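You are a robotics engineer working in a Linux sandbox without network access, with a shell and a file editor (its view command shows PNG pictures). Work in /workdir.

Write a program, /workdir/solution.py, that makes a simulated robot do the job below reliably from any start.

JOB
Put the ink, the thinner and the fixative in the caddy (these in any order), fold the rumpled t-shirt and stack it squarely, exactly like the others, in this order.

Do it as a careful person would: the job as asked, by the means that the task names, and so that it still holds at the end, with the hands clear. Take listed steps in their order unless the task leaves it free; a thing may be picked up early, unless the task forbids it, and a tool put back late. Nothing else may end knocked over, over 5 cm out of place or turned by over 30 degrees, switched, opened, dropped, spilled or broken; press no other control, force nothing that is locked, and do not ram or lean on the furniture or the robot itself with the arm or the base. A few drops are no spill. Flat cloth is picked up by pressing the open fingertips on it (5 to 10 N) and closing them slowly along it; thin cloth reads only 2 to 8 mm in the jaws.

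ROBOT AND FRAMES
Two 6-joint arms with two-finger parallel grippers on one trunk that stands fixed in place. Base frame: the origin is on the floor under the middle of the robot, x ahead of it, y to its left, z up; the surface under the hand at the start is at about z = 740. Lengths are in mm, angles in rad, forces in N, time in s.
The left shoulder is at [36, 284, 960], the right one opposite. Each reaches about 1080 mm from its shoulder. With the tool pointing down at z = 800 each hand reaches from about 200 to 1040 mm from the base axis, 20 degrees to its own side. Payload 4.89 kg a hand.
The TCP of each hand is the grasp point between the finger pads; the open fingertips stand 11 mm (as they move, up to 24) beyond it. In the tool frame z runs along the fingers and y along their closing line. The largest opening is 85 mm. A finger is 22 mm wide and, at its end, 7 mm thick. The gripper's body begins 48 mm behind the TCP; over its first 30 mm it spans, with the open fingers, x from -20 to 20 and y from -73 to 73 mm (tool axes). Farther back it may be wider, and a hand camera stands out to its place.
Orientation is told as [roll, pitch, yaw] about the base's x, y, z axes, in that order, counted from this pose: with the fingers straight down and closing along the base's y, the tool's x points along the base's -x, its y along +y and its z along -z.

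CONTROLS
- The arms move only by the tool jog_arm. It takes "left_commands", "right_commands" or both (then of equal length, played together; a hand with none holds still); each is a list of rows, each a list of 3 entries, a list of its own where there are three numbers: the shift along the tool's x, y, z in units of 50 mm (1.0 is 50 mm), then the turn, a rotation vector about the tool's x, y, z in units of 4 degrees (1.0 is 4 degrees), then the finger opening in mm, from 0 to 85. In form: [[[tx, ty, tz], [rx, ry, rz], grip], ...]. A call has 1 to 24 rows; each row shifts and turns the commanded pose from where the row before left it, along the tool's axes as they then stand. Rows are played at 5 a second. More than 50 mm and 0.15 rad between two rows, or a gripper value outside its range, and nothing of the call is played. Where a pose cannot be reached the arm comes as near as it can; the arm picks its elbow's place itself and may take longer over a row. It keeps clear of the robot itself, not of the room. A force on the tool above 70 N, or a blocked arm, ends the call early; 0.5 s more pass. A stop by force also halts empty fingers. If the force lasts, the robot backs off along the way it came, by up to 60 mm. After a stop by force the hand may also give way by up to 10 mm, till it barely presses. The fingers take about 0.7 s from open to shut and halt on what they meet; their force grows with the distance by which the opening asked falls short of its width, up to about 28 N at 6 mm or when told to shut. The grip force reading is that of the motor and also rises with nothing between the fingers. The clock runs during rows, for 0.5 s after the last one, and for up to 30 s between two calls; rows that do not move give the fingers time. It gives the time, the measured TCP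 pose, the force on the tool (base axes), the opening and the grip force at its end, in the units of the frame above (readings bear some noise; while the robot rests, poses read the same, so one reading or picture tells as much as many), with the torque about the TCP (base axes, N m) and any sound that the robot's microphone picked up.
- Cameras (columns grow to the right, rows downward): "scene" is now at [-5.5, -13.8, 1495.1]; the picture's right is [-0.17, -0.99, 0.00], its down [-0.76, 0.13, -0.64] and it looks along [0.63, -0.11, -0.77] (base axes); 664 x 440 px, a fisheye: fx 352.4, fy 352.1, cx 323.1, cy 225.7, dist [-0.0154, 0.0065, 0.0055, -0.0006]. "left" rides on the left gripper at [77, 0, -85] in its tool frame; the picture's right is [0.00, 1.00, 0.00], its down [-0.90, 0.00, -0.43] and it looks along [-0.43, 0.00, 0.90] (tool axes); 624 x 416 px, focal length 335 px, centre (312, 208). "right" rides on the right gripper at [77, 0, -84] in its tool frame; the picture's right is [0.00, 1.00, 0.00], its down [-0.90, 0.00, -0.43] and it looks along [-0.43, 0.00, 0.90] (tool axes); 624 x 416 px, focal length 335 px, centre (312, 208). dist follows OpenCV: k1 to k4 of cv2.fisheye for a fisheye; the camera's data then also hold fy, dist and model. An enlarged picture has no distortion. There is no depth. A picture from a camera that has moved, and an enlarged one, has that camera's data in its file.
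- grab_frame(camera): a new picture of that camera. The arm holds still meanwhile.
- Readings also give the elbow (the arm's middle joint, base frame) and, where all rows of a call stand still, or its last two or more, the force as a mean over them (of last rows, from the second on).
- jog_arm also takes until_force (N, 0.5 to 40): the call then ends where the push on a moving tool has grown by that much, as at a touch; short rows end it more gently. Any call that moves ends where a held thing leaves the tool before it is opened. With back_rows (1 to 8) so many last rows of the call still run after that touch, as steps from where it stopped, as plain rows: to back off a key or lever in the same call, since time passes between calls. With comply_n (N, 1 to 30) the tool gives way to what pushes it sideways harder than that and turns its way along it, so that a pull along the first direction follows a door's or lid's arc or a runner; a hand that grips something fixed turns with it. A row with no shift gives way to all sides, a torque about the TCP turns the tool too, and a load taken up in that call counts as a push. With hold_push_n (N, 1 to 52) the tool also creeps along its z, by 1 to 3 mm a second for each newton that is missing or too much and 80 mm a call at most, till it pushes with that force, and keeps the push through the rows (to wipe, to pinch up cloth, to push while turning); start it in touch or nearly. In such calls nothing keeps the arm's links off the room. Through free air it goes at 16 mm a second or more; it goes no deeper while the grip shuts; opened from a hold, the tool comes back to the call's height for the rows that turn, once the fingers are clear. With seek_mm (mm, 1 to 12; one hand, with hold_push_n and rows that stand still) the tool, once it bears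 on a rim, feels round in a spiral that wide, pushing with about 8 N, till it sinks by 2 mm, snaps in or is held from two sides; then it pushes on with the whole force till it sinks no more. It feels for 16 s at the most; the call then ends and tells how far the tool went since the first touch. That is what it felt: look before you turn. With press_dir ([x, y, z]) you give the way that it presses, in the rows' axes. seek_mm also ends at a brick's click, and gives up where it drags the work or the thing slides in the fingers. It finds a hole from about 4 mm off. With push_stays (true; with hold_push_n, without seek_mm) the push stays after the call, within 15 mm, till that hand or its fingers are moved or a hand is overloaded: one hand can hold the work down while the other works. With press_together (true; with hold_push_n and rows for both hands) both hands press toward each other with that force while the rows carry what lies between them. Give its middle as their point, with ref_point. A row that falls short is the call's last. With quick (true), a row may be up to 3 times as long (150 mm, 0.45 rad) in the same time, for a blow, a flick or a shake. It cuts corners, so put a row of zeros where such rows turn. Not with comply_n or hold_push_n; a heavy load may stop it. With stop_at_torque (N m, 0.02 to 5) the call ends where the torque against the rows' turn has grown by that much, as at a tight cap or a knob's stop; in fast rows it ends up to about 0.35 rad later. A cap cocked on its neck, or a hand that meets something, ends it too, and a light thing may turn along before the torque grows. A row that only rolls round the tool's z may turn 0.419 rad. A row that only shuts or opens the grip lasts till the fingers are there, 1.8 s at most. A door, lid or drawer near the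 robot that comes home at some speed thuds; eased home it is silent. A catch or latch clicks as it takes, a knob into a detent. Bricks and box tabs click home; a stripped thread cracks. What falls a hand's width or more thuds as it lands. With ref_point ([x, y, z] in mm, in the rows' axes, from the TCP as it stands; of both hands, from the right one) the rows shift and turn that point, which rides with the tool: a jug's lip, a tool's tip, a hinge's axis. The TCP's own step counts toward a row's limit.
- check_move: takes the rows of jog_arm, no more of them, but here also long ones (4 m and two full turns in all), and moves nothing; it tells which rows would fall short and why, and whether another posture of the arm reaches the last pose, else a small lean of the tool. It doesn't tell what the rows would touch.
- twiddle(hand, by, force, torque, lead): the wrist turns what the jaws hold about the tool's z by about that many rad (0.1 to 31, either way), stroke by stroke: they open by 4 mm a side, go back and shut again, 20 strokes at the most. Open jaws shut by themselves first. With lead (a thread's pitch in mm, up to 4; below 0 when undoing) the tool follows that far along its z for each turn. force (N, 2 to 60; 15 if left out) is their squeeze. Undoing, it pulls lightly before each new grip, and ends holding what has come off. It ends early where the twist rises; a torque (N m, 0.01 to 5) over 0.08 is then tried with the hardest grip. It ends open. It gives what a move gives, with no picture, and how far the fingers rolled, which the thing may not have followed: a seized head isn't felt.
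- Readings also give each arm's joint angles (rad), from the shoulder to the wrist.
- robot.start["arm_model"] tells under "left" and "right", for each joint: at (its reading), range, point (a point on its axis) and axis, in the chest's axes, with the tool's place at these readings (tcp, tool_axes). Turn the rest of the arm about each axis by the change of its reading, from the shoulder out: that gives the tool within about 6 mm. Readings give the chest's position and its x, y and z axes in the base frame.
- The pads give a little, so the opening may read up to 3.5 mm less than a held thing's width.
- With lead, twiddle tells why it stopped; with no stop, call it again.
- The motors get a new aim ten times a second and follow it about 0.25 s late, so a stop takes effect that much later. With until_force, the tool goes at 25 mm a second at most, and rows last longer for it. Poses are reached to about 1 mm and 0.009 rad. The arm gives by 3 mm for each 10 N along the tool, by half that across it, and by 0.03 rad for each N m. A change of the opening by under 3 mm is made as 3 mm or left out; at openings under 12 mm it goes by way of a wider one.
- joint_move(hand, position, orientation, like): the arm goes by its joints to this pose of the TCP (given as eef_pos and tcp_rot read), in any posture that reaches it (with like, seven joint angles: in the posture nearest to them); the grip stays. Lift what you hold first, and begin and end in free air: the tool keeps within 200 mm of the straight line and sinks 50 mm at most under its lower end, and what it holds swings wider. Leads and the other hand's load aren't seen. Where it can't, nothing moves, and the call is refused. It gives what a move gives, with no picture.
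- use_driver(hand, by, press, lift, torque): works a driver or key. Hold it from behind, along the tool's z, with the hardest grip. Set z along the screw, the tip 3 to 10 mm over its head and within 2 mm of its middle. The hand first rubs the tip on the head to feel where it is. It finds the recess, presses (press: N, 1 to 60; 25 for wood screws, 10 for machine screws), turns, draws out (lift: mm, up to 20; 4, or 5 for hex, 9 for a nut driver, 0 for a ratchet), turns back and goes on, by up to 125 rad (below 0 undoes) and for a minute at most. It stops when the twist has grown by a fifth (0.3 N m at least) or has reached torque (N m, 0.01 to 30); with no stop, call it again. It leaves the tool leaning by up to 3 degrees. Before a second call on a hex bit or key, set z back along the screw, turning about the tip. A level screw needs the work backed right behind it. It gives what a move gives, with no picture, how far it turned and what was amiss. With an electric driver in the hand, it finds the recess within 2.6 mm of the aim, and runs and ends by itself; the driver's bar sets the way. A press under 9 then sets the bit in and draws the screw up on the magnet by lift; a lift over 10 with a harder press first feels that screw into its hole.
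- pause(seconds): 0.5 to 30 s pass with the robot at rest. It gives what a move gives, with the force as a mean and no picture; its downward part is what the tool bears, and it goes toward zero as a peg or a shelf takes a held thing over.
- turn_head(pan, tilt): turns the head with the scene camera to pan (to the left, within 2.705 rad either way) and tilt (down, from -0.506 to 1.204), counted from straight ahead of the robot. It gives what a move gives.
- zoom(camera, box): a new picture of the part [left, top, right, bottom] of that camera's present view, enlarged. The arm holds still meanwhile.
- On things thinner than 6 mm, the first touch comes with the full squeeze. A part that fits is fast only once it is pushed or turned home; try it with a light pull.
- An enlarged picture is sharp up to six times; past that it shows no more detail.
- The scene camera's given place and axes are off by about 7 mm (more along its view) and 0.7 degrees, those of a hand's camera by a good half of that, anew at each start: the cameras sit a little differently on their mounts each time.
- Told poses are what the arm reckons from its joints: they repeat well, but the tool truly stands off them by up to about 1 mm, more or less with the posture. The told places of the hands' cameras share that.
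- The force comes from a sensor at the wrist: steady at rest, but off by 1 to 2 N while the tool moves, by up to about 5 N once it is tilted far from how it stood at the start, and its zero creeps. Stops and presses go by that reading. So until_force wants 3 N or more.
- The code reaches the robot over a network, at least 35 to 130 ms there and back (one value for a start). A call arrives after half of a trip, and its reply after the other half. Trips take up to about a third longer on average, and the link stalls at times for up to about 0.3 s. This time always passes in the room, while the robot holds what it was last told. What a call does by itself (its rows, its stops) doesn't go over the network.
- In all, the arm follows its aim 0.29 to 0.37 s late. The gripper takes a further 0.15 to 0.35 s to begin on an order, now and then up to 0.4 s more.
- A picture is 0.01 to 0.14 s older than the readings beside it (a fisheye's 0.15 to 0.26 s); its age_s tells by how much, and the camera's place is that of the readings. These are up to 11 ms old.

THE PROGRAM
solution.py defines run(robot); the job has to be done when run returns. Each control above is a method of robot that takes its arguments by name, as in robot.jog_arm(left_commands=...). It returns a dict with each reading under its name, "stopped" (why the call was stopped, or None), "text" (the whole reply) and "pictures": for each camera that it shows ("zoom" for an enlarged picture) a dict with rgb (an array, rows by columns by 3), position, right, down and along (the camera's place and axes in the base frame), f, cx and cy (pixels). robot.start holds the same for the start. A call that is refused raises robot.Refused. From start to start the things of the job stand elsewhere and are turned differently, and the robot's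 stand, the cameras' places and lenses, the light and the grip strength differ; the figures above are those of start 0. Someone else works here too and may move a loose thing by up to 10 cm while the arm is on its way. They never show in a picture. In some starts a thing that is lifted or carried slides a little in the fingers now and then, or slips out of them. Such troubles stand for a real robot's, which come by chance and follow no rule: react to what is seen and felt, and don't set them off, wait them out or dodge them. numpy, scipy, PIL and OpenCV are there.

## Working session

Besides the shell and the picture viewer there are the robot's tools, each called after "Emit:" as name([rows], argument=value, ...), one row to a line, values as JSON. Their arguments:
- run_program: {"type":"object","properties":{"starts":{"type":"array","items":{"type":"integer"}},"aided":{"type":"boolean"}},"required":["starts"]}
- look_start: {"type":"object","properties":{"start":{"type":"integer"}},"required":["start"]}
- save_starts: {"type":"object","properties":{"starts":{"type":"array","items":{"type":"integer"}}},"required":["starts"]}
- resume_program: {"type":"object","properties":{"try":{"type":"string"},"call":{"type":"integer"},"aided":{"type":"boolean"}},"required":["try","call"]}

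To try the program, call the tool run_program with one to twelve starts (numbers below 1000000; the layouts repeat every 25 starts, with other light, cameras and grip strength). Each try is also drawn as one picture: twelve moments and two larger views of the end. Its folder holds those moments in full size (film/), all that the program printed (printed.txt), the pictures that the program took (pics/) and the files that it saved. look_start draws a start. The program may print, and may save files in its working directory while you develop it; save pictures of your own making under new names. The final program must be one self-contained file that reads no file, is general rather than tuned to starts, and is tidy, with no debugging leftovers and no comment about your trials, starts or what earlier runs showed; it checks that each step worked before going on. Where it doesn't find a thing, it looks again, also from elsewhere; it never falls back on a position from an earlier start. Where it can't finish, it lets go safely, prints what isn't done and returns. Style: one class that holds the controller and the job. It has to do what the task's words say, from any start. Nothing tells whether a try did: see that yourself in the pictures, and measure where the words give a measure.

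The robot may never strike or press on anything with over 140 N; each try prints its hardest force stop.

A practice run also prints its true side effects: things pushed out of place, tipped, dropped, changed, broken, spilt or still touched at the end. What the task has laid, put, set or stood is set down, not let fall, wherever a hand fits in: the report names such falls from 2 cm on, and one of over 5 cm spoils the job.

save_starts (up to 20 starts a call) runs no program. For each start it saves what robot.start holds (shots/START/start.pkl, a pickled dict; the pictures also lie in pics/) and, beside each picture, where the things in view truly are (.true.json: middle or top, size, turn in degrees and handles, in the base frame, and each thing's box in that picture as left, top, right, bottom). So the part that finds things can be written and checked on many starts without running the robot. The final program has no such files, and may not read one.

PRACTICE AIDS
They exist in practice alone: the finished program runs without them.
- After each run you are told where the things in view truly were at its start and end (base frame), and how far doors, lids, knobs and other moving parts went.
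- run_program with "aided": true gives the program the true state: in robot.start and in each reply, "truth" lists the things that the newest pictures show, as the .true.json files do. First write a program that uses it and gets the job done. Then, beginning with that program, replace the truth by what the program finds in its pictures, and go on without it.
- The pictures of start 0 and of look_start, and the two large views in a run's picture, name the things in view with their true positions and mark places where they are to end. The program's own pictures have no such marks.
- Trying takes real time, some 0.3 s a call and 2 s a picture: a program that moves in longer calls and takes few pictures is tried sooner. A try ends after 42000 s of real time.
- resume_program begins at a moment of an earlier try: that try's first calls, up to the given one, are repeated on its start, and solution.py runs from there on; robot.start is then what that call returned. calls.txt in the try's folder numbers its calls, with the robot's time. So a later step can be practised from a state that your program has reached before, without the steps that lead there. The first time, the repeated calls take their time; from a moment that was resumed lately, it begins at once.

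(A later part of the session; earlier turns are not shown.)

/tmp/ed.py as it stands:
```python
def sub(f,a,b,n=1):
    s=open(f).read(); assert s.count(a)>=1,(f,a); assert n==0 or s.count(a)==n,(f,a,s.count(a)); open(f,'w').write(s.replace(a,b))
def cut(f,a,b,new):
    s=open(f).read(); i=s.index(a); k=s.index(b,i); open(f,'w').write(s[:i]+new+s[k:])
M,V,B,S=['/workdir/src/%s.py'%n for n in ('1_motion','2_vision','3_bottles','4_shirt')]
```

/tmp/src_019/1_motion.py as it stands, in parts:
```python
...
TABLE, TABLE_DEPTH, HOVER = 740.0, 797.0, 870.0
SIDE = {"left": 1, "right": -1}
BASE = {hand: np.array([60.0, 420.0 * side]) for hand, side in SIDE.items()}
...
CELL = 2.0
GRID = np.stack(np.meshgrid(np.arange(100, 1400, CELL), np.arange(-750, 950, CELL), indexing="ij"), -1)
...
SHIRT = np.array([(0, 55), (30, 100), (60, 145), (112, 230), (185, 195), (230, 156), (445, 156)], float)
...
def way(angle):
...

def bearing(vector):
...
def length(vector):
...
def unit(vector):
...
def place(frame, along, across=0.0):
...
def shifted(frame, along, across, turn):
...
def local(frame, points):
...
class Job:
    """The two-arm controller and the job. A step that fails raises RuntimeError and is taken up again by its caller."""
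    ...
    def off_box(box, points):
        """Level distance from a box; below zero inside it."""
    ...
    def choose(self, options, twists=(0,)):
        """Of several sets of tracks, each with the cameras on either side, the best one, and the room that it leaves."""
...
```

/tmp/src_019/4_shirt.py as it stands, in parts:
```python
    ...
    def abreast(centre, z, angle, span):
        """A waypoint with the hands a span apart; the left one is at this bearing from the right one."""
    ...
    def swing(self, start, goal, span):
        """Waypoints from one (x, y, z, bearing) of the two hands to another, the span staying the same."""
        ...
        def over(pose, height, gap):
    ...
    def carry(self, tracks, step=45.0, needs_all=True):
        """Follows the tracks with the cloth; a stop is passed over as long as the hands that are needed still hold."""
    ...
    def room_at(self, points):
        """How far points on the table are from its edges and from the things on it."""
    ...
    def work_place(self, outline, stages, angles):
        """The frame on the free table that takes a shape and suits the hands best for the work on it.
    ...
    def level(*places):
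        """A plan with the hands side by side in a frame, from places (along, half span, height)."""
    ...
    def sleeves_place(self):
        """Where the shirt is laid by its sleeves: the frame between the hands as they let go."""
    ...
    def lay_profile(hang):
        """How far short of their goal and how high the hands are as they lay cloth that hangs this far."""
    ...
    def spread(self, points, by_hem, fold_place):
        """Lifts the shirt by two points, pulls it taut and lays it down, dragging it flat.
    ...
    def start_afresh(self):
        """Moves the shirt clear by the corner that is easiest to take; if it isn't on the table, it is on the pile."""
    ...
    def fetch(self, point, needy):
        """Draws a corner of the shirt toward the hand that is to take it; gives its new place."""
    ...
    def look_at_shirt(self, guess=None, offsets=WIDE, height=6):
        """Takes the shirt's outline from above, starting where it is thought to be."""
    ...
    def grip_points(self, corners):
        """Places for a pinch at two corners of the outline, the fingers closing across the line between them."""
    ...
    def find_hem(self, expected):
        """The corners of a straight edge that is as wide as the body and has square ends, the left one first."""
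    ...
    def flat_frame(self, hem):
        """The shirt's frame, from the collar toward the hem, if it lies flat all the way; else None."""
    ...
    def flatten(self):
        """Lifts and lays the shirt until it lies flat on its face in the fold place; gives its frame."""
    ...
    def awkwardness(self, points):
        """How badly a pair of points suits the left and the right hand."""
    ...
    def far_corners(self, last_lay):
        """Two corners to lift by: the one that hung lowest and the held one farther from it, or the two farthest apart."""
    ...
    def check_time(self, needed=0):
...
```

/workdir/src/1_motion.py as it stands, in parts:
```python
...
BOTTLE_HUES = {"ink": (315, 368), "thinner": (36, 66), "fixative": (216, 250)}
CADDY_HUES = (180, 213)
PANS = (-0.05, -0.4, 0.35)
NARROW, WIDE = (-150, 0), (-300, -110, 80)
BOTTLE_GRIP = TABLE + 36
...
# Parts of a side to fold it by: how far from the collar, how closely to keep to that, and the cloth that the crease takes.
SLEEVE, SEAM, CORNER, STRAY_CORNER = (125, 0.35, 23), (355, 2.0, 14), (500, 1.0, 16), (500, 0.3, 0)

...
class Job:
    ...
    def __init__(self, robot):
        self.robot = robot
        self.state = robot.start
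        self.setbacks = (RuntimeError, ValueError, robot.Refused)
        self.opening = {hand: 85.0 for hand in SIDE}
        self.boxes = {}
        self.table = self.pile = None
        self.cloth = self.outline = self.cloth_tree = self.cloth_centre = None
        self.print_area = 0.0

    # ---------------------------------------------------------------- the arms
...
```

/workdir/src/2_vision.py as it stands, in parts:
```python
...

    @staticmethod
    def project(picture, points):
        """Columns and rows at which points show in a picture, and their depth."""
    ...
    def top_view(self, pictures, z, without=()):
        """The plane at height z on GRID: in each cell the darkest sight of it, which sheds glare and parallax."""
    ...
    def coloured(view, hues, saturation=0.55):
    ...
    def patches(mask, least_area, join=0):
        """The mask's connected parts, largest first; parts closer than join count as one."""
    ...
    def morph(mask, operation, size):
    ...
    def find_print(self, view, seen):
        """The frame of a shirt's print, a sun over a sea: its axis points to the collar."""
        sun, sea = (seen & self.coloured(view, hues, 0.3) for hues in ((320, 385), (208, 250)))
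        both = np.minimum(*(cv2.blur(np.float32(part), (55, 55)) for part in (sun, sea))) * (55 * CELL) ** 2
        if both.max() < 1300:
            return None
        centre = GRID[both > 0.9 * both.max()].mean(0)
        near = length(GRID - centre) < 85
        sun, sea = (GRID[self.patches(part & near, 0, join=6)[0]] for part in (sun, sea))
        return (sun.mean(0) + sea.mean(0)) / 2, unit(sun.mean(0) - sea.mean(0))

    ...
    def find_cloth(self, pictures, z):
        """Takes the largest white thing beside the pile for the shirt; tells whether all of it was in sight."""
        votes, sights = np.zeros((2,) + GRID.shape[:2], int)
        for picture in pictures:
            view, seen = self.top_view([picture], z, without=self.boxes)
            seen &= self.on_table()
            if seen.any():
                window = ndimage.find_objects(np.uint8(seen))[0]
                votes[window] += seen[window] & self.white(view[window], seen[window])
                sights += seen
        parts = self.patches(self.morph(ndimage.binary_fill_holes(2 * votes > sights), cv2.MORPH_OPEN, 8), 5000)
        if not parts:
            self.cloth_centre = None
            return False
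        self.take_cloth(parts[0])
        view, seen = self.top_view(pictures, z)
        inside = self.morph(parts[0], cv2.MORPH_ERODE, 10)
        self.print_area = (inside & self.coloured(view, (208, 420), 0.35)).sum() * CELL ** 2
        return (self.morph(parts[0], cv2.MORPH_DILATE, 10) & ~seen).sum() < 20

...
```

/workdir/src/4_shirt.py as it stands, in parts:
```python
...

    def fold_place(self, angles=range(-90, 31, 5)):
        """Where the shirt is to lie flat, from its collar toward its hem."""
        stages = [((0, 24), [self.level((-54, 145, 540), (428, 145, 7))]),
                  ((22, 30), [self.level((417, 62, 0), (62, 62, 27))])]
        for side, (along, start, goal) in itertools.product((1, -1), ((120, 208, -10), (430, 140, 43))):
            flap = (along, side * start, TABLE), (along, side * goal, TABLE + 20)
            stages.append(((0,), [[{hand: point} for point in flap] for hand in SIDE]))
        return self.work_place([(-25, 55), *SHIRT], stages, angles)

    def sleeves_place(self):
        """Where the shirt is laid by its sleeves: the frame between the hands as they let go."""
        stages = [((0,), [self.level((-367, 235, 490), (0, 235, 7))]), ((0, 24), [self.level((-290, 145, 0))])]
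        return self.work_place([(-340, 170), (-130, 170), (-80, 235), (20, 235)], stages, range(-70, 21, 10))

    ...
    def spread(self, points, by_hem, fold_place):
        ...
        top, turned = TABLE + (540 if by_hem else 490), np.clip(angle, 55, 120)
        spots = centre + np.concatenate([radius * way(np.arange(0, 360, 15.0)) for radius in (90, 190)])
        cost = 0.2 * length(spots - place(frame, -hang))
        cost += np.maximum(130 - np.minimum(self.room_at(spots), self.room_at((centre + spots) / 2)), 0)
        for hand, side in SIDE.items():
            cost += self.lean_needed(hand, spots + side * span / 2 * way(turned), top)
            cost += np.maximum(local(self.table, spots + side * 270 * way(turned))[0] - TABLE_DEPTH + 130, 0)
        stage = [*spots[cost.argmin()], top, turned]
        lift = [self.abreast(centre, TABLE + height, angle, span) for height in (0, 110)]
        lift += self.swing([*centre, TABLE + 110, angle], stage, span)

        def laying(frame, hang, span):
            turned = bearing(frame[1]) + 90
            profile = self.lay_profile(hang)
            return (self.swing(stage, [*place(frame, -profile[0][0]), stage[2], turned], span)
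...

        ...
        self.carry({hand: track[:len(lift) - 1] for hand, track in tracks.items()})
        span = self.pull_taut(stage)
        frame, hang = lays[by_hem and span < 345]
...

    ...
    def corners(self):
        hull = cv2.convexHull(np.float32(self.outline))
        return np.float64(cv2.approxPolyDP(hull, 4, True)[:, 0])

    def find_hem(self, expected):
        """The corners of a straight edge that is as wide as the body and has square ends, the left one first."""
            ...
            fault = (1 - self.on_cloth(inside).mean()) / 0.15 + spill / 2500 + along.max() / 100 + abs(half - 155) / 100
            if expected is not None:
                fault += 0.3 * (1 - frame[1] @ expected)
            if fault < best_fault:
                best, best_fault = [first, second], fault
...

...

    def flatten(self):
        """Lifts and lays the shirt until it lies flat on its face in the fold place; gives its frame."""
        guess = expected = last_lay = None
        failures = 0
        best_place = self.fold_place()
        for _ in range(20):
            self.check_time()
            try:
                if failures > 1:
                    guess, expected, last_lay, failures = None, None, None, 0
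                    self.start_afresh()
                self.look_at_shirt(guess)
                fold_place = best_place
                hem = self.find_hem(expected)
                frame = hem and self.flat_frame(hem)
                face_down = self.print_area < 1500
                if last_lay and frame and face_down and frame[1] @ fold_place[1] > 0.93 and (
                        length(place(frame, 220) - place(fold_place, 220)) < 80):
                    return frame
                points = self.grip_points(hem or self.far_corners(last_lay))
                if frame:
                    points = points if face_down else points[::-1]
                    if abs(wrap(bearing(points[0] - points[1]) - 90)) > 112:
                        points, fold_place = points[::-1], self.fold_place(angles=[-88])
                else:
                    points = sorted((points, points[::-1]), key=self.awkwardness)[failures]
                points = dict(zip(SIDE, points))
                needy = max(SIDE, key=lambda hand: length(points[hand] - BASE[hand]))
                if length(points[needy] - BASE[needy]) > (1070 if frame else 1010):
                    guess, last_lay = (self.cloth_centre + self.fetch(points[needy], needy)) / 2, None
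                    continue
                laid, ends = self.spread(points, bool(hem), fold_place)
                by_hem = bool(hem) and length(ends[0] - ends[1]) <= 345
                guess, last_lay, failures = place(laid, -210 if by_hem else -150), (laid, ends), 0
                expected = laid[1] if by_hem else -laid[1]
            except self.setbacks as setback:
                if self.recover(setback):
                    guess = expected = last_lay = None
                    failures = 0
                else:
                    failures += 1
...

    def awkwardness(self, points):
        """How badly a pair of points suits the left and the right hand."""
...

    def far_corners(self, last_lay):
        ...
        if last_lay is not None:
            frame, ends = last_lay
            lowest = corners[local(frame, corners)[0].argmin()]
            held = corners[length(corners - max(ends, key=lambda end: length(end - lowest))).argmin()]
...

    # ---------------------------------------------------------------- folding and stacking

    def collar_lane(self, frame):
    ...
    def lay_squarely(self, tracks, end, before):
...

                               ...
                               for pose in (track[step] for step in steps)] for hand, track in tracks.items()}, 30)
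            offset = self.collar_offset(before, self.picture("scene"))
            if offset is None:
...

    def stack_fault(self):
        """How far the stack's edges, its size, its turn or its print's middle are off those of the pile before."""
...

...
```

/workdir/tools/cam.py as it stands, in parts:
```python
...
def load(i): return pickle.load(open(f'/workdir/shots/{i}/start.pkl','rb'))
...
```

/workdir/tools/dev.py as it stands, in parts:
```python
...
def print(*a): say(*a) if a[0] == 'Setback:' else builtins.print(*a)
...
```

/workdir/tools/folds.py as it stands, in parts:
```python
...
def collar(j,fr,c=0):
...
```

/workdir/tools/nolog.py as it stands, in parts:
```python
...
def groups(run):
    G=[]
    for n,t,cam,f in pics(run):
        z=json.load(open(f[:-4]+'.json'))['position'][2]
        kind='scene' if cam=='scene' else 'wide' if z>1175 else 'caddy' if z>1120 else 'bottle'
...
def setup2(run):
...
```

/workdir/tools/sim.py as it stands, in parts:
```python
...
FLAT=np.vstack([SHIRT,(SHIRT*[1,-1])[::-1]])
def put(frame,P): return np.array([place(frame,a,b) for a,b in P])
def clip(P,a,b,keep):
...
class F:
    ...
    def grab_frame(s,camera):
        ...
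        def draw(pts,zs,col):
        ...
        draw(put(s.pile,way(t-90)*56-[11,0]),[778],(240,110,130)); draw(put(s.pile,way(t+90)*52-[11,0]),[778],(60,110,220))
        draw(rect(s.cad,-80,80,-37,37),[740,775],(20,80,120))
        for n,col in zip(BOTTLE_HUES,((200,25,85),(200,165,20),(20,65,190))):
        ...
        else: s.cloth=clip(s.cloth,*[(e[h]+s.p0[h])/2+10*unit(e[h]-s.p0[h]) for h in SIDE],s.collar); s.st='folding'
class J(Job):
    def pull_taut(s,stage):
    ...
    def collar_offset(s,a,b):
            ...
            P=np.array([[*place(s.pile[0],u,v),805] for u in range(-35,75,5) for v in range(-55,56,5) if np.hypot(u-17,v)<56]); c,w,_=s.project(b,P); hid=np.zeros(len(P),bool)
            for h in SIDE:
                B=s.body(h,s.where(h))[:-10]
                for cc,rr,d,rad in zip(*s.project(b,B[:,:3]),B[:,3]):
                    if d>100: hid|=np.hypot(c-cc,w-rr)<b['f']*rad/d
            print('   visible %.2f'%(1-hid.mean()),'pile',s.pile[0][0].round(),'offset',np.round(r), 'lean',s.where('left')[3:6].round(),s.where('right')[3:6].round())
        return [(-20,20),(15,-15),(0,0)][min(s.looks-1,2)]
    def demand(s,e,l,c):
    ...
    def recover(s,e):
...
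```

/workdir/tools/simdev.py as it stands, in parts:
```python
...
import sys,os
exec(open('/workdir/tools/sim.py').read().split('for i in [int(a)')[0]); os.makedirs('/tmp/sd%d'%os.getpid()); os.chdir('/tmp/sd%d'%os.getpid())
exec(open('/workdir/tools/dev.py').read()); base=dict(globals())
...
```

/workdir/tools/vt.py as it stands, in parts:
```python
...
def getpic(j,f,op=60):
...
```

```bash
cd /workdir; python3 - <<'E'
exec(open('/tmp/ed.py').read())
sub(M,'(125, 0.35, 23)','(125, 0.35, 17)')
cut(S,'    def fold_place(self, angles','    def sleeves_place','''    def fold_place(self):
        """Where the shirt is to lie flat, from its collar toward its hem."""
        stages = [((0, 24), [self.level((-54, 145, 540), (428, 145, 7))]),
                  ((22, 30), [self.level((417, 62, 0), (62, 62, 27))])]
        for side, (along, start, goal) in itertools.product((1, -1), ((120, 208, -10), (430, 140, 43))):
            flap = (along, side * start, TABLE), (along, side * goal, TABLE + 20)
            stages.append(((0,), [[{hand: point} for point in flap] for hand in SIDE]))
        return self.work_place([(-25, 55), *SHIRT], stages, range(-90, 31, 5))

    def turning_place(self):
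        """Where the shirt is laid crosswise, so that the hands can swap the corners of its hem."""
        stages = [((0, 24), [self.level((-54, 145, 540), (-42, 145, 447), (428, 145, 7))]),
                  ((0, 24), [self.level((428, -145, 0), (428, -145, 110))])]
        return self.work_place([(-25, 55), *SHIRT], stages, (-100, -90, -80, 80, 90, 100))

''')
cut(S,'''        lift = [self.abreast(centre, TABLE + height, angle, span) for height in (0, 110)]''','''        span = self.pull_taut(stage)''','''
        def lifting(share):
            low = [*centre + share * (stage[:2] - centre), TABLE + 110, angle + share * (turned - angle)]
            return ([self.abreast(centre, TABLE, angle, span), self.abreast(np.array(low[:2]), *low[2:], span)]
                    + self.swing(low, stage, span))

        def laying(frame, hang, span):
            turned = bearing(frame[1]) + 90
            profile = self.lay_profile(hang)
            return (self.swing(stage, [*place(frame, -profile[0][0]), stage[2], turned], span)
                    + [self.abreast(place(frame, -short), z, turned, span) for short, z in profile])

        lay, twists = laying(frame, hang, 290 if by_hem else 410), (0, -40, 40)
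        options = self.options([lifting(0) + lay], (0, 12, 24))
        if self.choose(options, twists)[1] < 8:
            options = self.options([lifting(share) + lay for share in (0, 0.5, 0.9)], (0, 12, 24, -14))
        self.carry({hand: track[:-len(lay)] for hand, track in self.grasp(options, twists).items()})
''')
cut(S,'    def flatten(self):','    def awkwardness','''    def flatten(self):
        """Lifts and lays the shirt until it lies flat on its face in the fold place; gives its frame."""
        guess = last_lay = None
        failures = 0
        fold_place = self.fold_place()
        for _ in range(24):
            self.check_time()
            try:
                if failures > 1:
                    guess, last_lay, failures = None, None, 0
                    self.start_afresh()
                self.look_at_shirt(guess)
                hem = self.find_hem(last_lay)
                frame = hem and self.flat_frame(hem)
                if last_lay and frame and self.print_area < 1500 and frame[1] @ fold_place[1] > 0.93 and (
                        length(place(frame, 220) - place(fold_place, 220)) < 80):
                    return frame
                guess, last_lay = self.lay_again(hem, bool(frame), last_lay, fold_place, failures)
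                failures = 0
            except self.setbacks as setback:
                failures += 1
                if self.recover(setback):
                    guess, last_lay, failures = None, None, 0
        raise RuntimeError("the t-shirt doesn't come flat")

    def lay_again(self, hem, flat, last_lay, fold_place, choice):
        """Takes the next step toward a flat shirt; gives where it lies then, and the lay unless it was only drawn nearer.

        A lay is its frame, where the hands let go, and whether they held the hem.
        """
        corners = hem or self.far_corners(last_lay)
        if hem and not flat and last_lay and last_lay[2] and length(np.mean(hem, axis=0) - last_lay[0][0]) < 80:
            corners, hem = self.trailing_corners(last_lay[0]), None
        points = self.grip_points(corners)
        if flat:
            points = points if self.print_area < 1500 else points[::-1]
            if self.awkwardness(points) > self.awkwardness(points[::-1]) + 70:
                points, fold_place = points[::-1], self.turning_place()
        else:
            points = sorted((points, points[::-1]), key=self.awkwardness)[choice]
        points = dict(zip(SIDE, points))
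        needy = max(SIDE, key=lambda hand: length(points[hand] - BASE[hand]))
        if length(points[needy] - BASE[needy]) > (1070 if hem else 1010):
            return (self.cloth_centre + self.fetch(points[needy], needy)) / 2, None
        frame, ends = self.spread(points, bool(hem), fold_place)
        by_hem = bool(hem) and length(ends[0] - ends[1]) <= 345
        return place(frame, -210 if by_hem else -150), (frame, ends, by_hem)

''')
sub(S,'''            frame, ends = last_lay
''','''            frame, ends, _ = last_lay
''')
sub(S,'''    # ---------------------------------------------------------------- folding and stacking
''','''    def trailing_corners(self, frame):
        """The two corners that trailed in a lay; lifting by them shakes out a hem that is turned over."""
        corners = self.corners()
        along, across = local(frame, corners)
        return [corners[(side * across - 0.5 * along).argmax()] for side in SIDE.values()]

    # ---------------------------------------------------------------- folding and stacking
''')
sub(S,'def find_hem(self, expected):','def find_hem(self, last_lay):')
sub(S,'''            if expected is not None:
                fault += 0.3 * (1 - frame[1] @ expected)
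''','''            if last_lay:
                fault += 0.3 * (1 - frame[1] @ last_lay[0][1] * (1 if last_lay[2] else -1))
''')
E
cat > /tmp/flip.py <<'E'
import sys; A=sys.argv[1:]; sys.argv=['x']; exec(open('/workdir/tools/sim.py').read().split('class J(Job)')[0])
class Done(Exception): pass
for i in map(int,A):
    f=F(i); j=Job(f); j.boxes={'pile':(f.pile,np.array([112,98.]),785),'caddy':(f.cad,np.array([81,39.]),780),'bottles':(f.cad,np.array([74,22.]),820)}; j.table=f.tab
    t=time.time(); tp=j.turning_place(); dt=time.time()-t; fp=j.fold_place(); out=[]
    def grasp(options,twists): out.append(round(j.choose(options,twists)[1])); raise Done
    j.grasp=grasp
    for src,dst,sw in ((fp,tp,1),(tp,fp,-1)):
        P=[place(src,428,sw*s*140) for s in (1,-1)]
        out.append('awk %.0f d %d'%(j.awkwardness(P)-j.awkwardness(P[::-1]),max(length(p-BASE[h]) for h,p in zip(SIDE,P))))
        try: j.spread(dict(zip(SIDE,P)),True,dst)
        except Done: pass
    room=j.room_at(put(tp,FLAT)).min()
    print(i,'turn',tp[0].round(),round(bearing(tp[1])),'table room %.0f'%room,'%.1fs'%dt,out,flush=True)
E
export OMP_NUM_THREADS=1; (python3 /tmp/flip.py $(seq 0 12) > /tmp/fa.txt 2>&1 & python3 /tmp/flip.py $(seq 13 24) > /tmp/fb.txt 2>&1; wait); cat /tmp/fa.txt /tmp/fb.txt
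```

```text
0 turn [466.  28.] 80 table room 20 0.9s ['awk -256 d 842', 34, 'awk 3 d 957', 21]
1 turn [438.  42.] 80 table room 25 1.0s ['awk -238 d 834', 36, 'awk 5 d 960', 20]
2 turn [760. 364.] -80 table room 40 1.1s ['awk -359 d 1042', 19, 'awk 21 d 990', 32]
3 turn [578. -84.] 100 table room 21 0.3s ['awk -157 d 766', 26, 'awk -43 d 794', 28]
4 turn [466.   0.] 90 table room 25 0.8s ['awk -188 d 785', 33, 'awk -37 d 888', 0]
5 turn [774. 420.] -80 table room 11 1.8s ['awk -362 d 952', -23, 'awk 35 d 1026', -28]
6 turn [424.  56.] 80 table room 17 1.2s ['awk -257 d 840', 33, 'awk 6 d 969', 6]
7 turn [620. 252.] -80 table room 66 0.5s ['awk -169 d 894', 20, 'awk 19 d 819', 30]
8 turn [466.  28.] 80 table room 5 1.1s ['awk -238 d 834', 34, 'awk 3 d 957', 21]
9 turn [578. -28.] 100 table room 46 0.8s ['awk -177 d 789', 31, 'awk -56 d 846', 26]
10 turn [662. 434.] -80 table room 66 1.4s ['awk -266 d 851', -31, 'awk 34 d 933', 49]
11 turn [774. 434.] -80 table room -11 0.8s ['awk -357 d 960', -31, 'awk 39 d 1032', -28]
12 turn [564. -56.] 100 table room 18 0.5s ['awk -189 d 847', 31, 'awk -47 d 815', 36]
13 turn [788. 420.] -80 table room -5 1.1s ['awk -294 d 870', -21, 'awk 36 d 1039', -39]
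14 turn [480. -42.] 90 table room -5 1.1s ['awk -277 d 860', 41, 'awk -16 d 853', 11]
15 turn [606. -14.] 100 table room -0 0.8s ['awk -238 d 834', 36, 'awk -66 d 869', 28]
16 turn [536. -84.] 100 table room 25 0.3s ['awk -160 d 797', 27, 'awk -38 d 779', 34]
17 turn [536. -56.] 100 table room 11 0.7s ['awk -238 d 837', 25, 'awk -48 d 805', 23]
18 turn [718. 392.] -80 table room -6 1.1s ['awk -304 d 879', -3, 'awk 28 d 964', 7]
19 turn [578. -98.] 100 table room 20 0.3s ['awk -157 d 784', 21, 'awk -41 d 781', 50]
20 turn [578. -56.] 100 table room 20 0.6s ['awk -173 d 868', 33, 'awk -49 d 820', 28]
21 turn [774. 266.] -90 table room 19 1.7s ['awk -325 d 990', 18, 'awk -32 d 892', 28]
22 turn [732. 336.] -80 table room 14 1.2s ['awk -257 d 840', 21, 'awk 16 d 954', 14]
23 turn [746. 294.] -80 table room 22 1.8s ['awk -250 d 976', 31, 'awk 4 d 952', 22]
24 turn [578. -14.] 100 table room 39 1.2s ['awk -174 d 759', 27, 'awk -60 d 859', 19]
```

```bash
cd /workdir; sed -e 's/def grasp(options,twists): out.append(round(j.choose(options,twists)\[1\])); raise Done/def grasp(options,twists):\n        t,r=j.choose(options,twists); out.append(round(r))\n        if r<5: why(j,t); print(np.round([np.append(a[:3],b[:3]) for a,b in zip(*t.values())]).astype(int).tolist())\n        raise Done/' /tmp/flip.py > /tmp/flip2.py; sed -i "2i exec('def why'+open('/tmp/replay.py').read().split('def why')[1].split('def replay')[0])" /tmp/flip2.py; python3 /tmp/flip2.py 10 13 4 | cut -c1-420
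```

```text
   left start [804. 374. 740.   0.   0.  75.   0.] dist 745 headroom [ 65. 134. 134. 134. 134. 134. 134. 134. 134.  87.  72.] maxlean 12 slope 0.00
   right start [731. 104. 740.   0.   0. -65.   0.] dist 852 headroom [ 65. 134. 134. 134. 134. 134. 134. 134. 134.  57.  37.] maxlean 56 slope 0.00
   gap [ 91.  91. 151. 103.  51.  18. -21. -30. -31.  99. 100.]
[[804, 374, 740, 731, 104, 740], [804, 374, 850, 731, 104, 850], [669, 509, 1280, 597, 238, 1280], [713, 526, 1280, 563, 278, 1280], [750, 528, 1280, 536, 332, 1280], [778, 523, 1280, 518, 395, 1280], [795, 512, 1280, 510, 462, 1280], [795, 512, 1217, 510, 462, 1217], [798, 501, 1187, 512, 450, 1187], [871, 82, 762, 586, 32, 762], [879, 38, 747, 594, -13, 747]]
10 turn [662. 434.] -80 table room 66 1.3s ['awk -266 d 851', -31, 'awk 34 d 933', 49]
   left start [832. 391. 740.   0.   0.  70.   0.] dist 773 headroom [ 65. 134. 134. 134. 134. 134. 127. 122. 112.  41.  42.] maxlean 31 slope 0.00
   right start [736. 128. 740.   0.   0.  70.   0.] dist 870 headroom [ 25. 123. 134. 134. 134. 134. 134. 134. 134.  18.  21.] maxlean 66 slope 0.00
   gap [ 99.  99. 148. 115.  83.  44.  -4. -21. -17.  33.  28.]
[[832, 391, 740, 736, 128, 740], [832, 391, 850, 736, 128, 850], [698, 526, 1280, 602, 262, 1280], [765, 533, 1280, 599, 295, 1280], [825, 527, 1280, 603, 340, 1280], [878, 515, 1280, 615, 392, 1280], [921, 498, 1280, 636, 448, 1280], [921, 498, 1217, 636, 448, 1217], [924, 487, 1187, 638, 436, 1187], [997, 68, 762, 712, 18, 762], [1005, 24, 747, 720, -27, 747]]
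   left start [724. -26. 740.  24.   4.  10.   0.] dist 800 headroom [-25.  79. 134. 134. 134. 134. 134. 134. 134. 134. 134.  71.  56.] maxlean 24 slope 0.00
   right start [1000.   23.  740.   30.   13.   30.    0.] dist 1039 headroom [ 29.  48.  70.  98. 134. 134. 134. 134. 134. 134. 134.  19.  10.] maxlean 42 slope 0.07
   gap [  4.   3.  91. 173. 199. 224. 238. 188. -39. -24.  -4. 229. 229.]
[[724, -26, 740, 1000, 23, 740], [724, -26, 850, 1000, 23, 850], [700, 58, 958, 977, 21, 958], [688, 140, 1065, 942, 22, 1065], [688, 216, 1172, 894, 27, 1172], [697, 284, 1280, 837, 42, 1280], [589, 391, 1280, 655, 109, 1280], [485, 482, 1280, 468, 193, 1280], [381, 561, 1280, 282, 288, 1280], [381, 561, 1217, 282, 288, 1217], [392, 557, 1187, 293, 284, 1187], [791, 411, 762, 692, 139, 762], [834, 396, 747, 735, 123
13 turn [788. 420.] -80 table room -5 0.8s ['awk -294 d 870', -21, 'awk 36 d 1039', -39]
   left start [606. 428. 740.   0.   0.  -0.   0.] dist 546 headroom [ 65. 134. 134. 134. 134. 134. 134. 134.  87.  72.] maxlean 0 slope 0.00
   right start [326. 428. 740.   0.   0.   0.   0.] dist 889 headroom [ 65. 134. 134. 134. 134. 134. 134. 134.  38.  37.] maxlean 0 slope 0.00
   gap [ 28.   5.   7.  54.  95.  64.  73.  92. 109. 109.]
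[[606, 428, 740, 326, 428, 740], [606, 428, 850, 326, 428, 850], [554, 427, 993, 288, 339, 993], [489, 422, 1137, 264, 255, 1137], [412, 408, 1280, 251, 179, 1280], [339, 477, 1280, 240, 204, 1280], [339, 477, 1217, 240, 204, 1217], [350, 473, 1187, 251, 200, 1187], [749, 327, 762, 650, 55, 762], [792, 312, 747, 693, 39, 747]]
4 turn [466.   0.] 90 table room 25 0.6s ['awk -188 d 785', 33, 'awk -37 d 888', 0]
```

```bash
cd /workdir; cat > /tmp/flip3.py <<'E'
import sys; A=sys.argv[1:]; sys.argv=['x']; exec(open('/workdir/tools/sim.py').read().split('class J(Job)')[0])
class Done(Exception): pass
for i in map(int,A):
    f=F(i); j=Job(f); j.boxes={'pile':(f.pile,np.array([112,98.]),785),'caddy':(f.cad,np.array([81,39.]),780),'bottles':(f.cad,np.array([74,22.]),820)}; j.table=f.tab
    fp=j.fold_place(); sp=j.sleeves_place(); j.sleeves_place=lambda:sp; res=[]
    def grasp(options,twists): res.append(round(j.choose(options,twists)[1])); raise Done
    j.grasp=grasp
    def test(P,by_hem):
        d=max(length(p-BASE[h]) for h,p in zip(SIDE,P))
        if d>1070: return 'far'
        try: j.spread(dict(zip(SIDE,P)),by_hem,fp)
        except Done: pass
        return '%d(%d)'%(res[-1],j.awkwardness(P))
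    out=[]
    for name,(L,Rr,sL,sR) in dict(a=[place(fp,428,-140),place(fp,428,140),place(fp,130,-205),place(fp,130,205)],b=[place(sp,-278,-140),place(sp,-278,140),place(sp,0,-205),place(sp,0,205)]).items():
        out.append(name+': '+' '.join(test(P,False) for P in ([sL,L],[sR,Rr],[L,sL])))
    out.append('then: '+' '.join(test(P,True) for P in ([place(sp,0,-170),place(sp,-280,-190)],[place(sp,-280,-190),place(sp,0,-170)],[place(sp,0,170),place(sp,-280,190)])))
    print(i,'sp',sp[0].round(),round(bearing(sp[1])),' | '.join(out),flush=True)
E
export OMP_NUM_THREADS=1; (python3 /tmp/flip3.py $(seq 0 12) > /tmp/fa.txt 2>&1 & python3 /tmp/flip3.py $(seq 13 24) > /tmp/fb.txt 2>&1; wait); cat /tmp/fa.txt /tmp/fb.txt
```

```text
0 sp [788. 308.] -20 a: 54(-4) far 34(4) | b: -39(46) far 34(-46) | then: 19(23) 64(-23) far
1 sp [802. 266.] -20 a: 57(-4) 6(34) 57(4) | b: -36(46) 43(58) 57(-46) | then: 29(23) 65(-23) far
2 sp [998. 112.] 0 a: 17(9) far 5(44) | b: -27(98) 54(-5) 29(0) | then: 16(37) 18(28) 22(29)
3 sp [690. 154.] -30 a: 47(-27) 34(-50) 47(27) | b: -29(58) 3(33) 47(-58) | then: 28(36) 28(-36) 28(68)
4 sp [802. 238.] -20 a: 57(-12) 34(-18) 50(12) | b: -30(46) 34(40) 50(-46) | then: 37(23) 37(-23) far
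5 sp [718. 434.] 0 a: 32(12) far 32(-3) | b: 8(19) 27(48) 40(-16) | then: 18(-6) 18(14) far
6 sp [788. 308.] -10 a: 43(-4) far 43(4) | b: -6(33) 34(26) 65(-33) | then: 36(8) 55(-8) far
7 sp [788. -42.] -30 a: 65(-27) 50(-37) 59(27) | b: -6(58) -8(24) 57(-58) | then: 65(36) 65(-36) -74(47)
8 sp [774. 280.] -20 a: 63(-4) 9(34) 43(4) | b: -31(46) 43(54) 43(-46) | then: 30(23) 65(-23) far
9 sp [760. 210.] -30 a: 44(-20) 48(-30) 44(20) | b: -29(58) 30(57) 44(-58) | then: 11(36) 38(-36) far
10 sp [760. 266.] -20 a: 36(-4) far 36(4) | b: -24(46) 31(42) 42(-46) | then: 37(23) 65(-23) far
11 sp [802. 406.] -10 a: 39(22) far 39(-11) | b: -34(33) far 61(-26) | then: 28(8) 23(4) far
12 sp [774. 196.] -30 a: 45(-20) 22(-18) 45(20) | b: -44(58) 33(55) 45(-58) | then: 11(36) 38(-36) far
13 sp [788. 364.] -10 a: 29(-12) far 29(12) | b: -21(33) far 65(-33) | then: 30(8) 30(-4) far
14 sp [760. 336.] -10 a: 45(-4) far 33(4) | b: -7(33) 19(31) 57(-33) | then: 48(8) 55(-8) far
15 sp [746. 252.] -20 a: 38(-4) 34(34) 38(4) | b: -18(46) 43(35) 59(-46) | then: 44(23) 65(-23) 32(103)
16 sp [718. 112.] -30 a: 55(-27) 59(-47) 55(27) | b: -20(58) -19(29) 36(-58) | then: 45(36) 45(-36) -4(62)
17 sp [774. 280.] -20 a: 56(-4) 16(33) 33(4) | b: -31(46) 43(54) 33(-46) | then: 29(23) 65(-23) far
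18 sp [774. 322.] -10 a: 26(-12) far 26(12) | b: -6(33) 29(28) 65(-33) | then: 29(8) 29(-8) far
19 sp [690. 126.] -30 a: 51(-27) 53(-49) 51(27) | b: -28(58) -21(28) 49(-58) | then: 38(36) 56(-36) -5(62)
20 sp [760. 140.] -30 a: 49(-27) 37(-34) 49(27) | b: -34(58) 3(39) 49(-58) | then: 28(36) 63(-36) 28(75)
21 sp [970.   0.] 0 a: 21(17) far 22(32) | b: far 60(-14) 25(-14) | then: far -9(13) 34(13)
22 sp [788. 266.] -20 a: 36(-4) far 36(4) | b: -32(46) 45(47) 65(-46) | then: 31(23) 55(-23) far
23 sp [942.   0.] 0 a: 28(-4) 27(29) 23(35) | b: far 65(-18) 42(-18) | then: 3(55) 15(8) 41(8)
24 sp [774. 210.] -20 a: 53(-20) 55(-34) 50(20) | b: -16(46) 31(29) 50(-46) | then: 37(23) 37(-23) 15(68)
```

```bash
cd /workdir; cat > /tmp/blue.py <<'E'
exec(open('/workdir/tools/nolog.py').read())
import os
for st in (227,229,232,234,236,238,239,241,243,245,247,248):
    run=f'019_start{st}'; j,G,k=setup2(run); out=[]
    for g in G[k+1:]:
        if g['kind']!='wide' or len(g['f'])!=3: continue
        P=[getpic(j,f) for f in g['f']]; j.find_cloth(P,TABLE+6)
        if j.cloth_centre is None: continue
        hem=j.find_hem(None)
        view,seen=j.top_view(P,TABLE+6); m=np.zeros(seen.shape,bool); c=np.int32(np.round((j.cloth-GRID[0,0])/CELL)); m[c[:,0],c[:,1]]=1; m=j.morph(m,cv2.MORPH_ERODE,10)
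        if hem and (j.print_area>0 or len(out)<2): out.append('%d:%d/%d'%(g['n'],j.print_area,(m&j.coloured(view,(208,250),0.35)).sum()*4))
        if st not in (227,234,238,245) and len(out)>1: break
    print(st,*out,flush=True)
E
python3 /tmp/blue.py
```

```text
227 93:3172/3020 109:0/0 309:644/16 322:388/8 335:620/24 366:6464/1956
229 80:3208/3208 95:0/0
232 95:3456/2896 110:0/0
234 97:0/0 112:4572/2428 125:2536/2032 155:700/0 170:7584/3172 176:7824/3192
236 80:2740/2740 95:0/0
238 123:2892/2892 138:0/0 248:6852/2436
239 80:2688/2684 95:0/0
241 127:2524/2524 142:0/0
243 80:2768/2768 95:0/0
245 80:2812/2812 95:0/0 188:2720/1764 204:7456/2816 210:7848/3188 223:6828/2620
247 129:1928/1928 144:0/0
248 99:3464/3156 114:0/0
```

```bash
cd /workdir; python3 - <<'E'
exec(open('/tmp/ed.py').read())
cut(S,'    def turning_place','    def sleeves_place','')
cut(S,'    def flatten(self):','    def awkwardness','''    def flatten(self):
        """Lifts and lays the shirt until it lies flat on its face in the fold place; gives its frame."""
        guess = last_lay = None
        failures = 0
        fold_place = self.fold_place()
        for _ in range(24):
            self.check_time()
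            try:
                if failures > 1:
                    guess, last_lay, failures = None, None, 0
                    self.start_afresh()
                self.look_at_shirt(guess)
                hem = self.find_hem(last_lay)
                frame = hem and self.flat_frame(hem)
                if last_lay and frame and not self.face_up and frame[1] @ fold_place[1] > 0.93 and (
                        length(place(frame, 220) - place(fold_place, 220)) < 80):
                    return frame
                pairs, by_hem = self.next_grips(hem, frame, last_lay)
                guess, last_lay = self.lay_again(pairs[failures], by_hem, fold_place)
                failures = 0
            except self.setbacks as setback:
                failures += 1
                if self.recover(setback):
                    guess, last_lay, failures = None, None, 0
        raise RuntimeError("the t-shirt doesn't come flat")

    def next_grips(self, hem, flat_frame, last_lay):
        """Two pairs of corners for the left and the right hand, the better one first, and whether they are the hem's.

        A shirt that would take crossed hands to end on its face is turned by one of its sides. A hem that was
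        just held without bringing it flat is doubled, and is shaken out from the other end.
        """
        if not hem:
            pair = self.far_corners(last_lay)
        elif not flat_frame and last_lay and last_lay[2] and length(np.mean(hem, axis=0) - last_lay[0][0]) < 80:
            pair = self.trailing_corners(last_lay[0])
        else:
            pair = hem[::-1] if self.face_up else hem
            if self.awkwardness(pair) < self.awkwardness(pair[::-1]) + 100:
                return [pair, pair[::-1]], True
            if flat_frame:
                return sorted(zip(self.trailing_corners(flat_frame), hem), key=self.awkwardness), False
            return [pair[::-1], pair], True
        return sorted((pair, pair[::-1]), key=self.awkwardness), False

    def lay_again(self, corners, by_hem, fold_place):
        """Spreads the shirt by two corners, or first draws one into reach; gives where it then lies, and the lay.

        A lay is its frame, where the hands let go, and whether they held the hem.
        """
        points = dict(zip(SIDE, self.grip_points(corners)))
        needy = max(SIDE, key=lambda hand: length(points[hand] - BASE[hand]))
        if length(points[needy] - BASE[needy]) > (1060 if by_hem else 1010):
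            return (self.cloth_centre + self.fetch(points[needy], needy)) / 2, None
        frame, ends = self.spread(points, by_hem, fold_place)
        by_hem = by_hem and length(ends[0] - ends[1]) <= 345
        return place(frame, -210 if by_hem else -150), (frame, ends, by_hem)

''')
sub(S,'''"""The two corners that trailed in a lay; lifting by them shakes out a hem that is turned over."""''','''"""The outermost corners toward the back of a frame, the left one first."""''')
sub(M,'        self.print_area = 0.0\n','        self.face_up = False\n')
sub(V,'self.print_area = (inside & self.coloured(view, (208, 420), 0.35)).sum() * CELL ** 2','self.face_up = (inside & self.coloured(view, SEA_HUES, 0.35)).sum() * CELL ** 2 > 600')
sub(V,'for hues in ((320, 385), (208, 250)))','for hues in (SKY_HUES, SEA_HUES))')
sub(M,'CADDY_HUES = (180, 213)\n','CADDY_HUES = (180, 213)\nSKY_HUES, SUN_HUES, SEA_HUES = (320, 385), (47, 70), (208, 250)\n')
sub(V,'''"""The frame of a shirt's print, a sun over a sea: its axis points to the collar."""
        sun, sea =''','''"""The frame of a shirt's print, a sunset over a sea: its axis points to the collar."""
        sky, sea =''')
sub(V,'for part in (sun, sea))','for part in (sky, sea))',0)
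sub(V,'        sun, sea = (GRID','        sky, sea = (GRID')
sub(V,'(sun.mean(0) + sea.mean(0)) / 2, unit(sun.mean(0) - sea.mean(0))','(sky.mean(0) + sea.mean(0)) / 2, unit(sky.mean(0) - sea.mean(0))')
E
grep -n "print_area" src/* tools/*.py | cut -c1-120; cat > /tmp/sunpos.py <<'E'
exec(open('/workdir/tools/nolog.py').read())
for st in (227,229,232,234,236,238,239,241,243,245,247,248):
    run=f'019_start{st}'; j,G,k=setup2(run); fr=j.pile[0]
    W=[i for i,g in enumerate(G) if g['kind']=='wide' and len(g['f'])==2 and length(np.array(json.load(open(g['f'][1][:-4]+'.json'))['position'][:2])-fr[0])<120]
    out=[]
    for i,z in ((k,781),(W[-1],798)):
        for f in G[i]['f']:
            view,seen=j.top_view([getpic(j,f)],z); m=seen&(length(GRID-fr[0])<90)
            P=j.patches(m&j.coloured(view,SUN_HUES,0.3),100)
            if P: out.append('%s a%d'%(np.round(local(fr,GRID[P[0]].mean(0))).astype(int).tolist(),P[0].sum()*4))
            else: out.append('-')
    print(st,*out)
E
python3 /tmp/sunpos.py
```

```text
tools/dev.py:63:        say("   cloth", ok, s.cloth_centre, s.cloth_centre is not None and ("area", len(s.cloth) * 4, "r
tools/story.py:14:        tag+=' %s%s%s p%d'%('' if ok else '?','H' if hem else '','F' if fr else '',j.print_area)
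227 [-8, 0] a912 [-8, -4] a916 [-18, -16] a1236 [-19, -9] a1160
229 [-8, -1] a844 [-10, 3] a832 [-5, -12] a832 [-4, -12] a824
232 [-7, 0] a1180 [-8, 0] a1048 [-6, 24] a1112 [-7, 19] a924
234 [-9, 0] a1112 [-10, -1] a1012 [-8, 18] a992 [-3, 13] a980
236 [-7, -1] a1116 [-11, 2] a960 [-1, 0] a1120 [3, -5] a1156
238 [-8, 0] a896 [-10, -3] a892 [1, 3] a772 [-7, 8] a772
239 [-7, -1] a800 [-10, 2] a812 [-6, 10] a692 [-5, 7] a788
241 [-7, -2] a900 [-10, 1] a900 [-5, 11] a1368 [-6, 4] a976
243 [-11, 0] a980 [-10, -1] a1136 [-6, -7] a1144 [2, -3] a1248
245 [-8, 1] a908 [-10, 2] a868 [0, -2] a820 [1, -5] a868
247 [-9, -1] a988 [-12, 0] a1028 [-7, 2] a752 [-2, -1] a1012
248 [-11, 1] a900 [-14, 0] a964 [-10, 0] a1024 [-8, -1] a916
```

```bash
cd /workdir; python3 - <<'E'
exec(open('/tmp/ed.py').read())
sub(V,'''    @staticmethod
    def profile(''','''    def sun_offset(self):
        """The same offset, taken at the print's sun by the cameras of the two hands that hold the shirt; or None."""
        heights, sights = TABLE + np.arange(48, 85), []
        for hand in SIDE:
            picture = self.picture(hand)
            view, seen = self.top_view([picture], TABLE + 60)
            seen &= self.off_box(self.boxes["pile"], GRID) < 0
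            suns = self.patches(seen & self.coloured(view, SUN_HUES, 0.3), 250)
            if not suns:
                return None
            camera = np.array(picture["position"])
            ray = np.append(GRID[suns[0]].mean(0), TABLE + 60) - camera
            sights.append(camera[:2] + np.outer((heights - camera[2]) / ray[2], ray[:2]))
        misses = length(sights[0] - sights[1])
        along, across = local(self.pile[0], np.mean(sights, axis=0)[misses.argmin()])
        return (along + 4, across) if misses.min() < 15 else None

    @staticmethod
    def profile(''')
cut(S,'''            offset = self.collar_offset(before''','''    def stack_fault''','''            offset = self.collar_offset(before, self.picture("scene")) or self.sun_offset() or (0, 0)
            beyond, beside = np.clip(offset, -35, 35)
            if abs(beside) > 13:
                goal, steps = shifted(goal, -beyond, -0.3 * beside, -0.5 * np.degrees(beside / 175)), (2, 1, 0, 1, 2, 3)
            elif abs(beyond) > 9:
                goal, steps = shifted(goal, -beyond, 0, 0), (3,) if beyond > 0 else (2, 1, 0, 1, 2, 3)
            else:
                return

''')
s=open('tools/sim.py').read()
s=s.replace("""        return [(-20,20),(15,-15),(0,0)][min(s.looks-1,2)]""","""            for h in SIDE:
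                p=s.picture(h); c,w,d=s.project(p,[[*place(s.pile[0],u,0),800] for u in (-30,-4,20)]); print('      cam',h,'z',round(p['position'][2]),'loc',np.round(local(s.pile[0],p['position'][:2])),'col',c.round(),'row',w.round(),'free',[int(p['free'][int(b),int(a)]) if 0<=a<624 and 0<=b<416 else -1 for a,b in zip(c,w)])
            print('      sun',s.sun_offset())
        return [(-20,32),(15,-15),(0,0)][min(s.looks-1,2)]""")
s=s.replace("""        draw(rect(s.cad,""","""        if len(s.held)==2 and s.top>950 and s.st=='folding' and camera!='scene': draw(put(s.pile,way(np.arange(0,360,15.))*17+[-20,10]),[806],(240,235,70))
        draw(rect(s.cad,""")
open('tools/sim.py','w').write(s)
E
sed -i 's/j.print_area)/j.face_up)/' tools/story.py; export OMP_NUM_THREADS=1; (python3 tools/sim.py 2 7 23 > /tmp/a.txt 2>&1 & python3 tools/sim.py 21 0 13 > /tmp/b.txt 2>&1; wait); cat /tmp/a.txt /tmp/b.txt | sed 's/array//g;s/np.float64//g' | cut -c1-230
```

```text
   visible 0.09 pile [516.  28.] offset [-27. -11.] lean [ -12.  -13. -132.] [12. 13. 48.]
      cam left z 888 loc [-72. 178.] col [387. 434. 477.] row [331. 331. 331.] free [0, 0, 0]
      cam right z 888 loc [ -72. -178.] col [237. 190. 147.] row [331. 331. 331.] free [0, 0, 0]
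      sun None
2 done ones 4 calls 156 pics 52 clock 328.6 held 86 gap 77 lean 35 cpu 16 lay1 (([998., 112.]), 0) lay2 (([1023.,  106.]), -20) bot [51.0, -49.0, 1.0] [-65.9  -2.7]
   visible 0.23 pile [ 492. -387.] offset [-31.  16.] lean [  1. -18. -87.] [-1. 18. 93.]
      cam left z 888 loc [-71. 174.] col [387. 435. 479.] row [328. 328. 328.] free [0, 0, 0]
      cam right z 888 loc [ -71. -175.] col [237. 190. 146.] row [328. 328. 328.] free [0, 0, 0]
      sun None
7 done ones 2 calls 144 pics 49 clock 296.0 held 84 gap 70 lean 22 cpu 14 lay1 (([789., -41.]), -30) lay2 (([837.,  10.]), -30) bot [-1.0, 49.0, -51.0] [-65.7  -5. ]
   visible 0.67 pile [ 419. -150.] offset [-28.  -5.] lean [ -12.  -13. -134.] [13. 13. 46.]
      cam left z 888 loc [-70. 175.] col [385. 433. 476.] row [329. 329. 329.] free [0, 0, 0]
      cam right z 888 loc [ -71. -174.] col [237. 190. 146.] row [328. 328. 328.] free [0, 0, 0]
      sun None
23 done ones 2 calls 147 pics 49 clock 308.8 held 81 gap 36 lean 28 cpu 15 lay1 (([942.,  -0.]), 0) lay2 (([971.,   9.]), -10) bot [-1.0, -52.0, 49.0] [-64.6  -3.7]
   visible 0.42 pile [487. -82.] offset [-28.  -8.] lean [ -12.  -13. -133.] [12. 13. 47.]
      cam left z 888 loc [-71. 175.] col [386. 433. 476.] row [329. 329. 329.] free [0, 0, 0]
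      cam right z 888 loc [ -71. -176.] col [238. 191. 148.] row [329. 329. 329.] free [0, 0, 0]
      sun None
21 done ones 4 calls 155 pics 52 clock 322.6 held 86 gap 72 lean 33 cpu 15 lay1 (([970.,   0.]), 0) lay2 (([1019.,   29.]), -15) bot [49.0, -1.0, -51.0] [-64.9  -3.5]
   visible 0.78 pile [ 384. -141.] offset [-28.   2.] lean [  1. -18. -88.] [-1. 18. 92.]
      cam left z 888 loc [-72. 175.] col [388. 435. 479.] row [328. 328. 328.] free [0, 0, 0]
      cam right z 888 loc [ -72. -174.] col [236. 189. 145.] row [328. 328. 328.] free [0, 0, 0]
      sun None
0 done ones 2 calls 134 pics 46 clock 289.4 held 79 gap 61 lean 22 cpu 13 lay1 (([789., 309.]), -20) lay2 (([767., 226.]), -15) bot [-1.0, 48.0, -51.0] [-65.9  -4.1]
   visible 0.89 pile [407.   3.] offset [-28.  -1.] lean [ -3. -18. -99.] [ 3. 18. 81.]
      cam left z 888 loc [-72. 177.] col [387. 434. 477.] row [330. 330. 330.] free [0, 0, 0]
      cam right z 888 loc [ -71. -176.] col [237. 190. 147.] row [329. 329. 329.] free [0, 0, 0]
      sun None
13 done ones 2 calls 134 pics 46 clock 297.0 held 79 gap 62 lean 22 cpu 14 lay1 (([788., 363.]), -10) lay2 (([784., 273.]), -20) bot [1.0, -49.0, 51.0] [-65.8  -3.6]
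```

```bash
cd /workdir; ls runs | cut -c1-3 | uniq -c | tr '\n' ' '; python3 - <<'E'
import glob,cv2,numpy as np,json
out=[]
for r in sorted(glob.glob('runs/0*_start*')):
    if int(r[5:8])>13: continue
    for f in sorted(glob.glob(r+'/pics/*.png')):
        if 'scene' in f or 'zoom' in f: continue
        d=json.load(open(f[:-4]+'.json'))
        if d['position'][2]>1000: continue
        im=cv2.imread(f); 
        if im.shape[0]!=416: continue
        v=im[330:400,290:335].mean()/np.percentile(im,70)
        if v<0.55: out.append((f,round(d['position'][2]),np.round(d['along'],2).tolist()))
print(len(out)); sel=out[::max(1,len(out)//8)][:8]
for o in sel: print(o)
ims=[cv2.imread(o[0]) for o in sel]
for im in ims:
    for c in (190,434): cv2.ellipse(im,(c,330),(31,17),0,0,360,(0,255,255),1)
while len(ims)%4: ims.append(0*ims[0])
cv2.imwrite('view/shut.png',cv2.resize(np.vstack([np.hstack(ims[i:i+4]) for i in range(0,len(ims),4)]),None,fx=.7,fy=.7,interpolation=cv2.INTER_AREA))
E
```

```text
      1 003       1 004       4 005      12 007      12 008      12 009      12 010      12 011       1 012       6 013      12 014      12 015      12 016      12 017      12 018      12 019       6 sol 0Traceback (most recent call last):
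  File "<stdin>", line 19, in <module>
    return _nx.concatenate(arrs, 0, dtype=dtype, casting=casting)
           ~~~~~~~~~~~~~~~^^^^^^^^^^^^^^^^^^^^^^^^^^^^^^^^^^^^^^^
ValueError: need at least one array to concatenate
```

```bash
cd /workdir; python3 - <<'E'
import glob,cv2,numpy as np,json
out=[]
for r in sorted(glob.glob('runs/0*_start*')):
    for f in sorted(glob.glob(r+'/pics/*.png')):
        if 'scene' in f or 'zoom' in f or '/000_' in f: continue
        if int(r[5:8])>15: continue
        im=cv2.imread(f,cv2.IMREAD_REDUCED_COLOR_2)
        if im.shape[0]!=208: continue
        v=np.percentile(im[150:170,148:164],80)/np.percentile(im[:100],50)
        if v<0.6: out.append((round(v,2),f))
print(len(out)); out.sort(); sel=out[:40:5]
for o in sel: print(o)
ims=[cv2.imread(o[1]) for o in sel]
for im in ims:
    for c in (190,434): cv2.ellipse(im,(c,330),(31,17),0,0,360,(0,255,255),1)
while len(ims)%4: ims.append(0*ims[0])
cv2.imwrite('view/shut.png',cv2.resize(np.vstack([np.hstack(ims[i:i+4]) for i in range(0,len(ims),4)]),None,fx=.6,fy=.6,interpolation=cv2.INTER_AREA))
E
```

```text
64
(np.float64(0.4), 'runs/009_start47/pics/126_right.png')
(np.float64(0.45), 'runs/009_start28/pics/125_right.png')
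(np.float64(0.46), 'runs/011_start76/pics/245_left.png')
(np.float64(0.47), 'runs/011_start81/pics/167_right.png')
(np.float64(0.49), 'runs/014_start100/pics/070_right.png')
(np.float64(0.51), 'runs/011_start84/pics/106_right.png')
(np.float64(0.52), 'runs/010_start61/pics/058_left.png')
(np.float64(0.54), 'runs/014_start118/pics/293_left.png')
```

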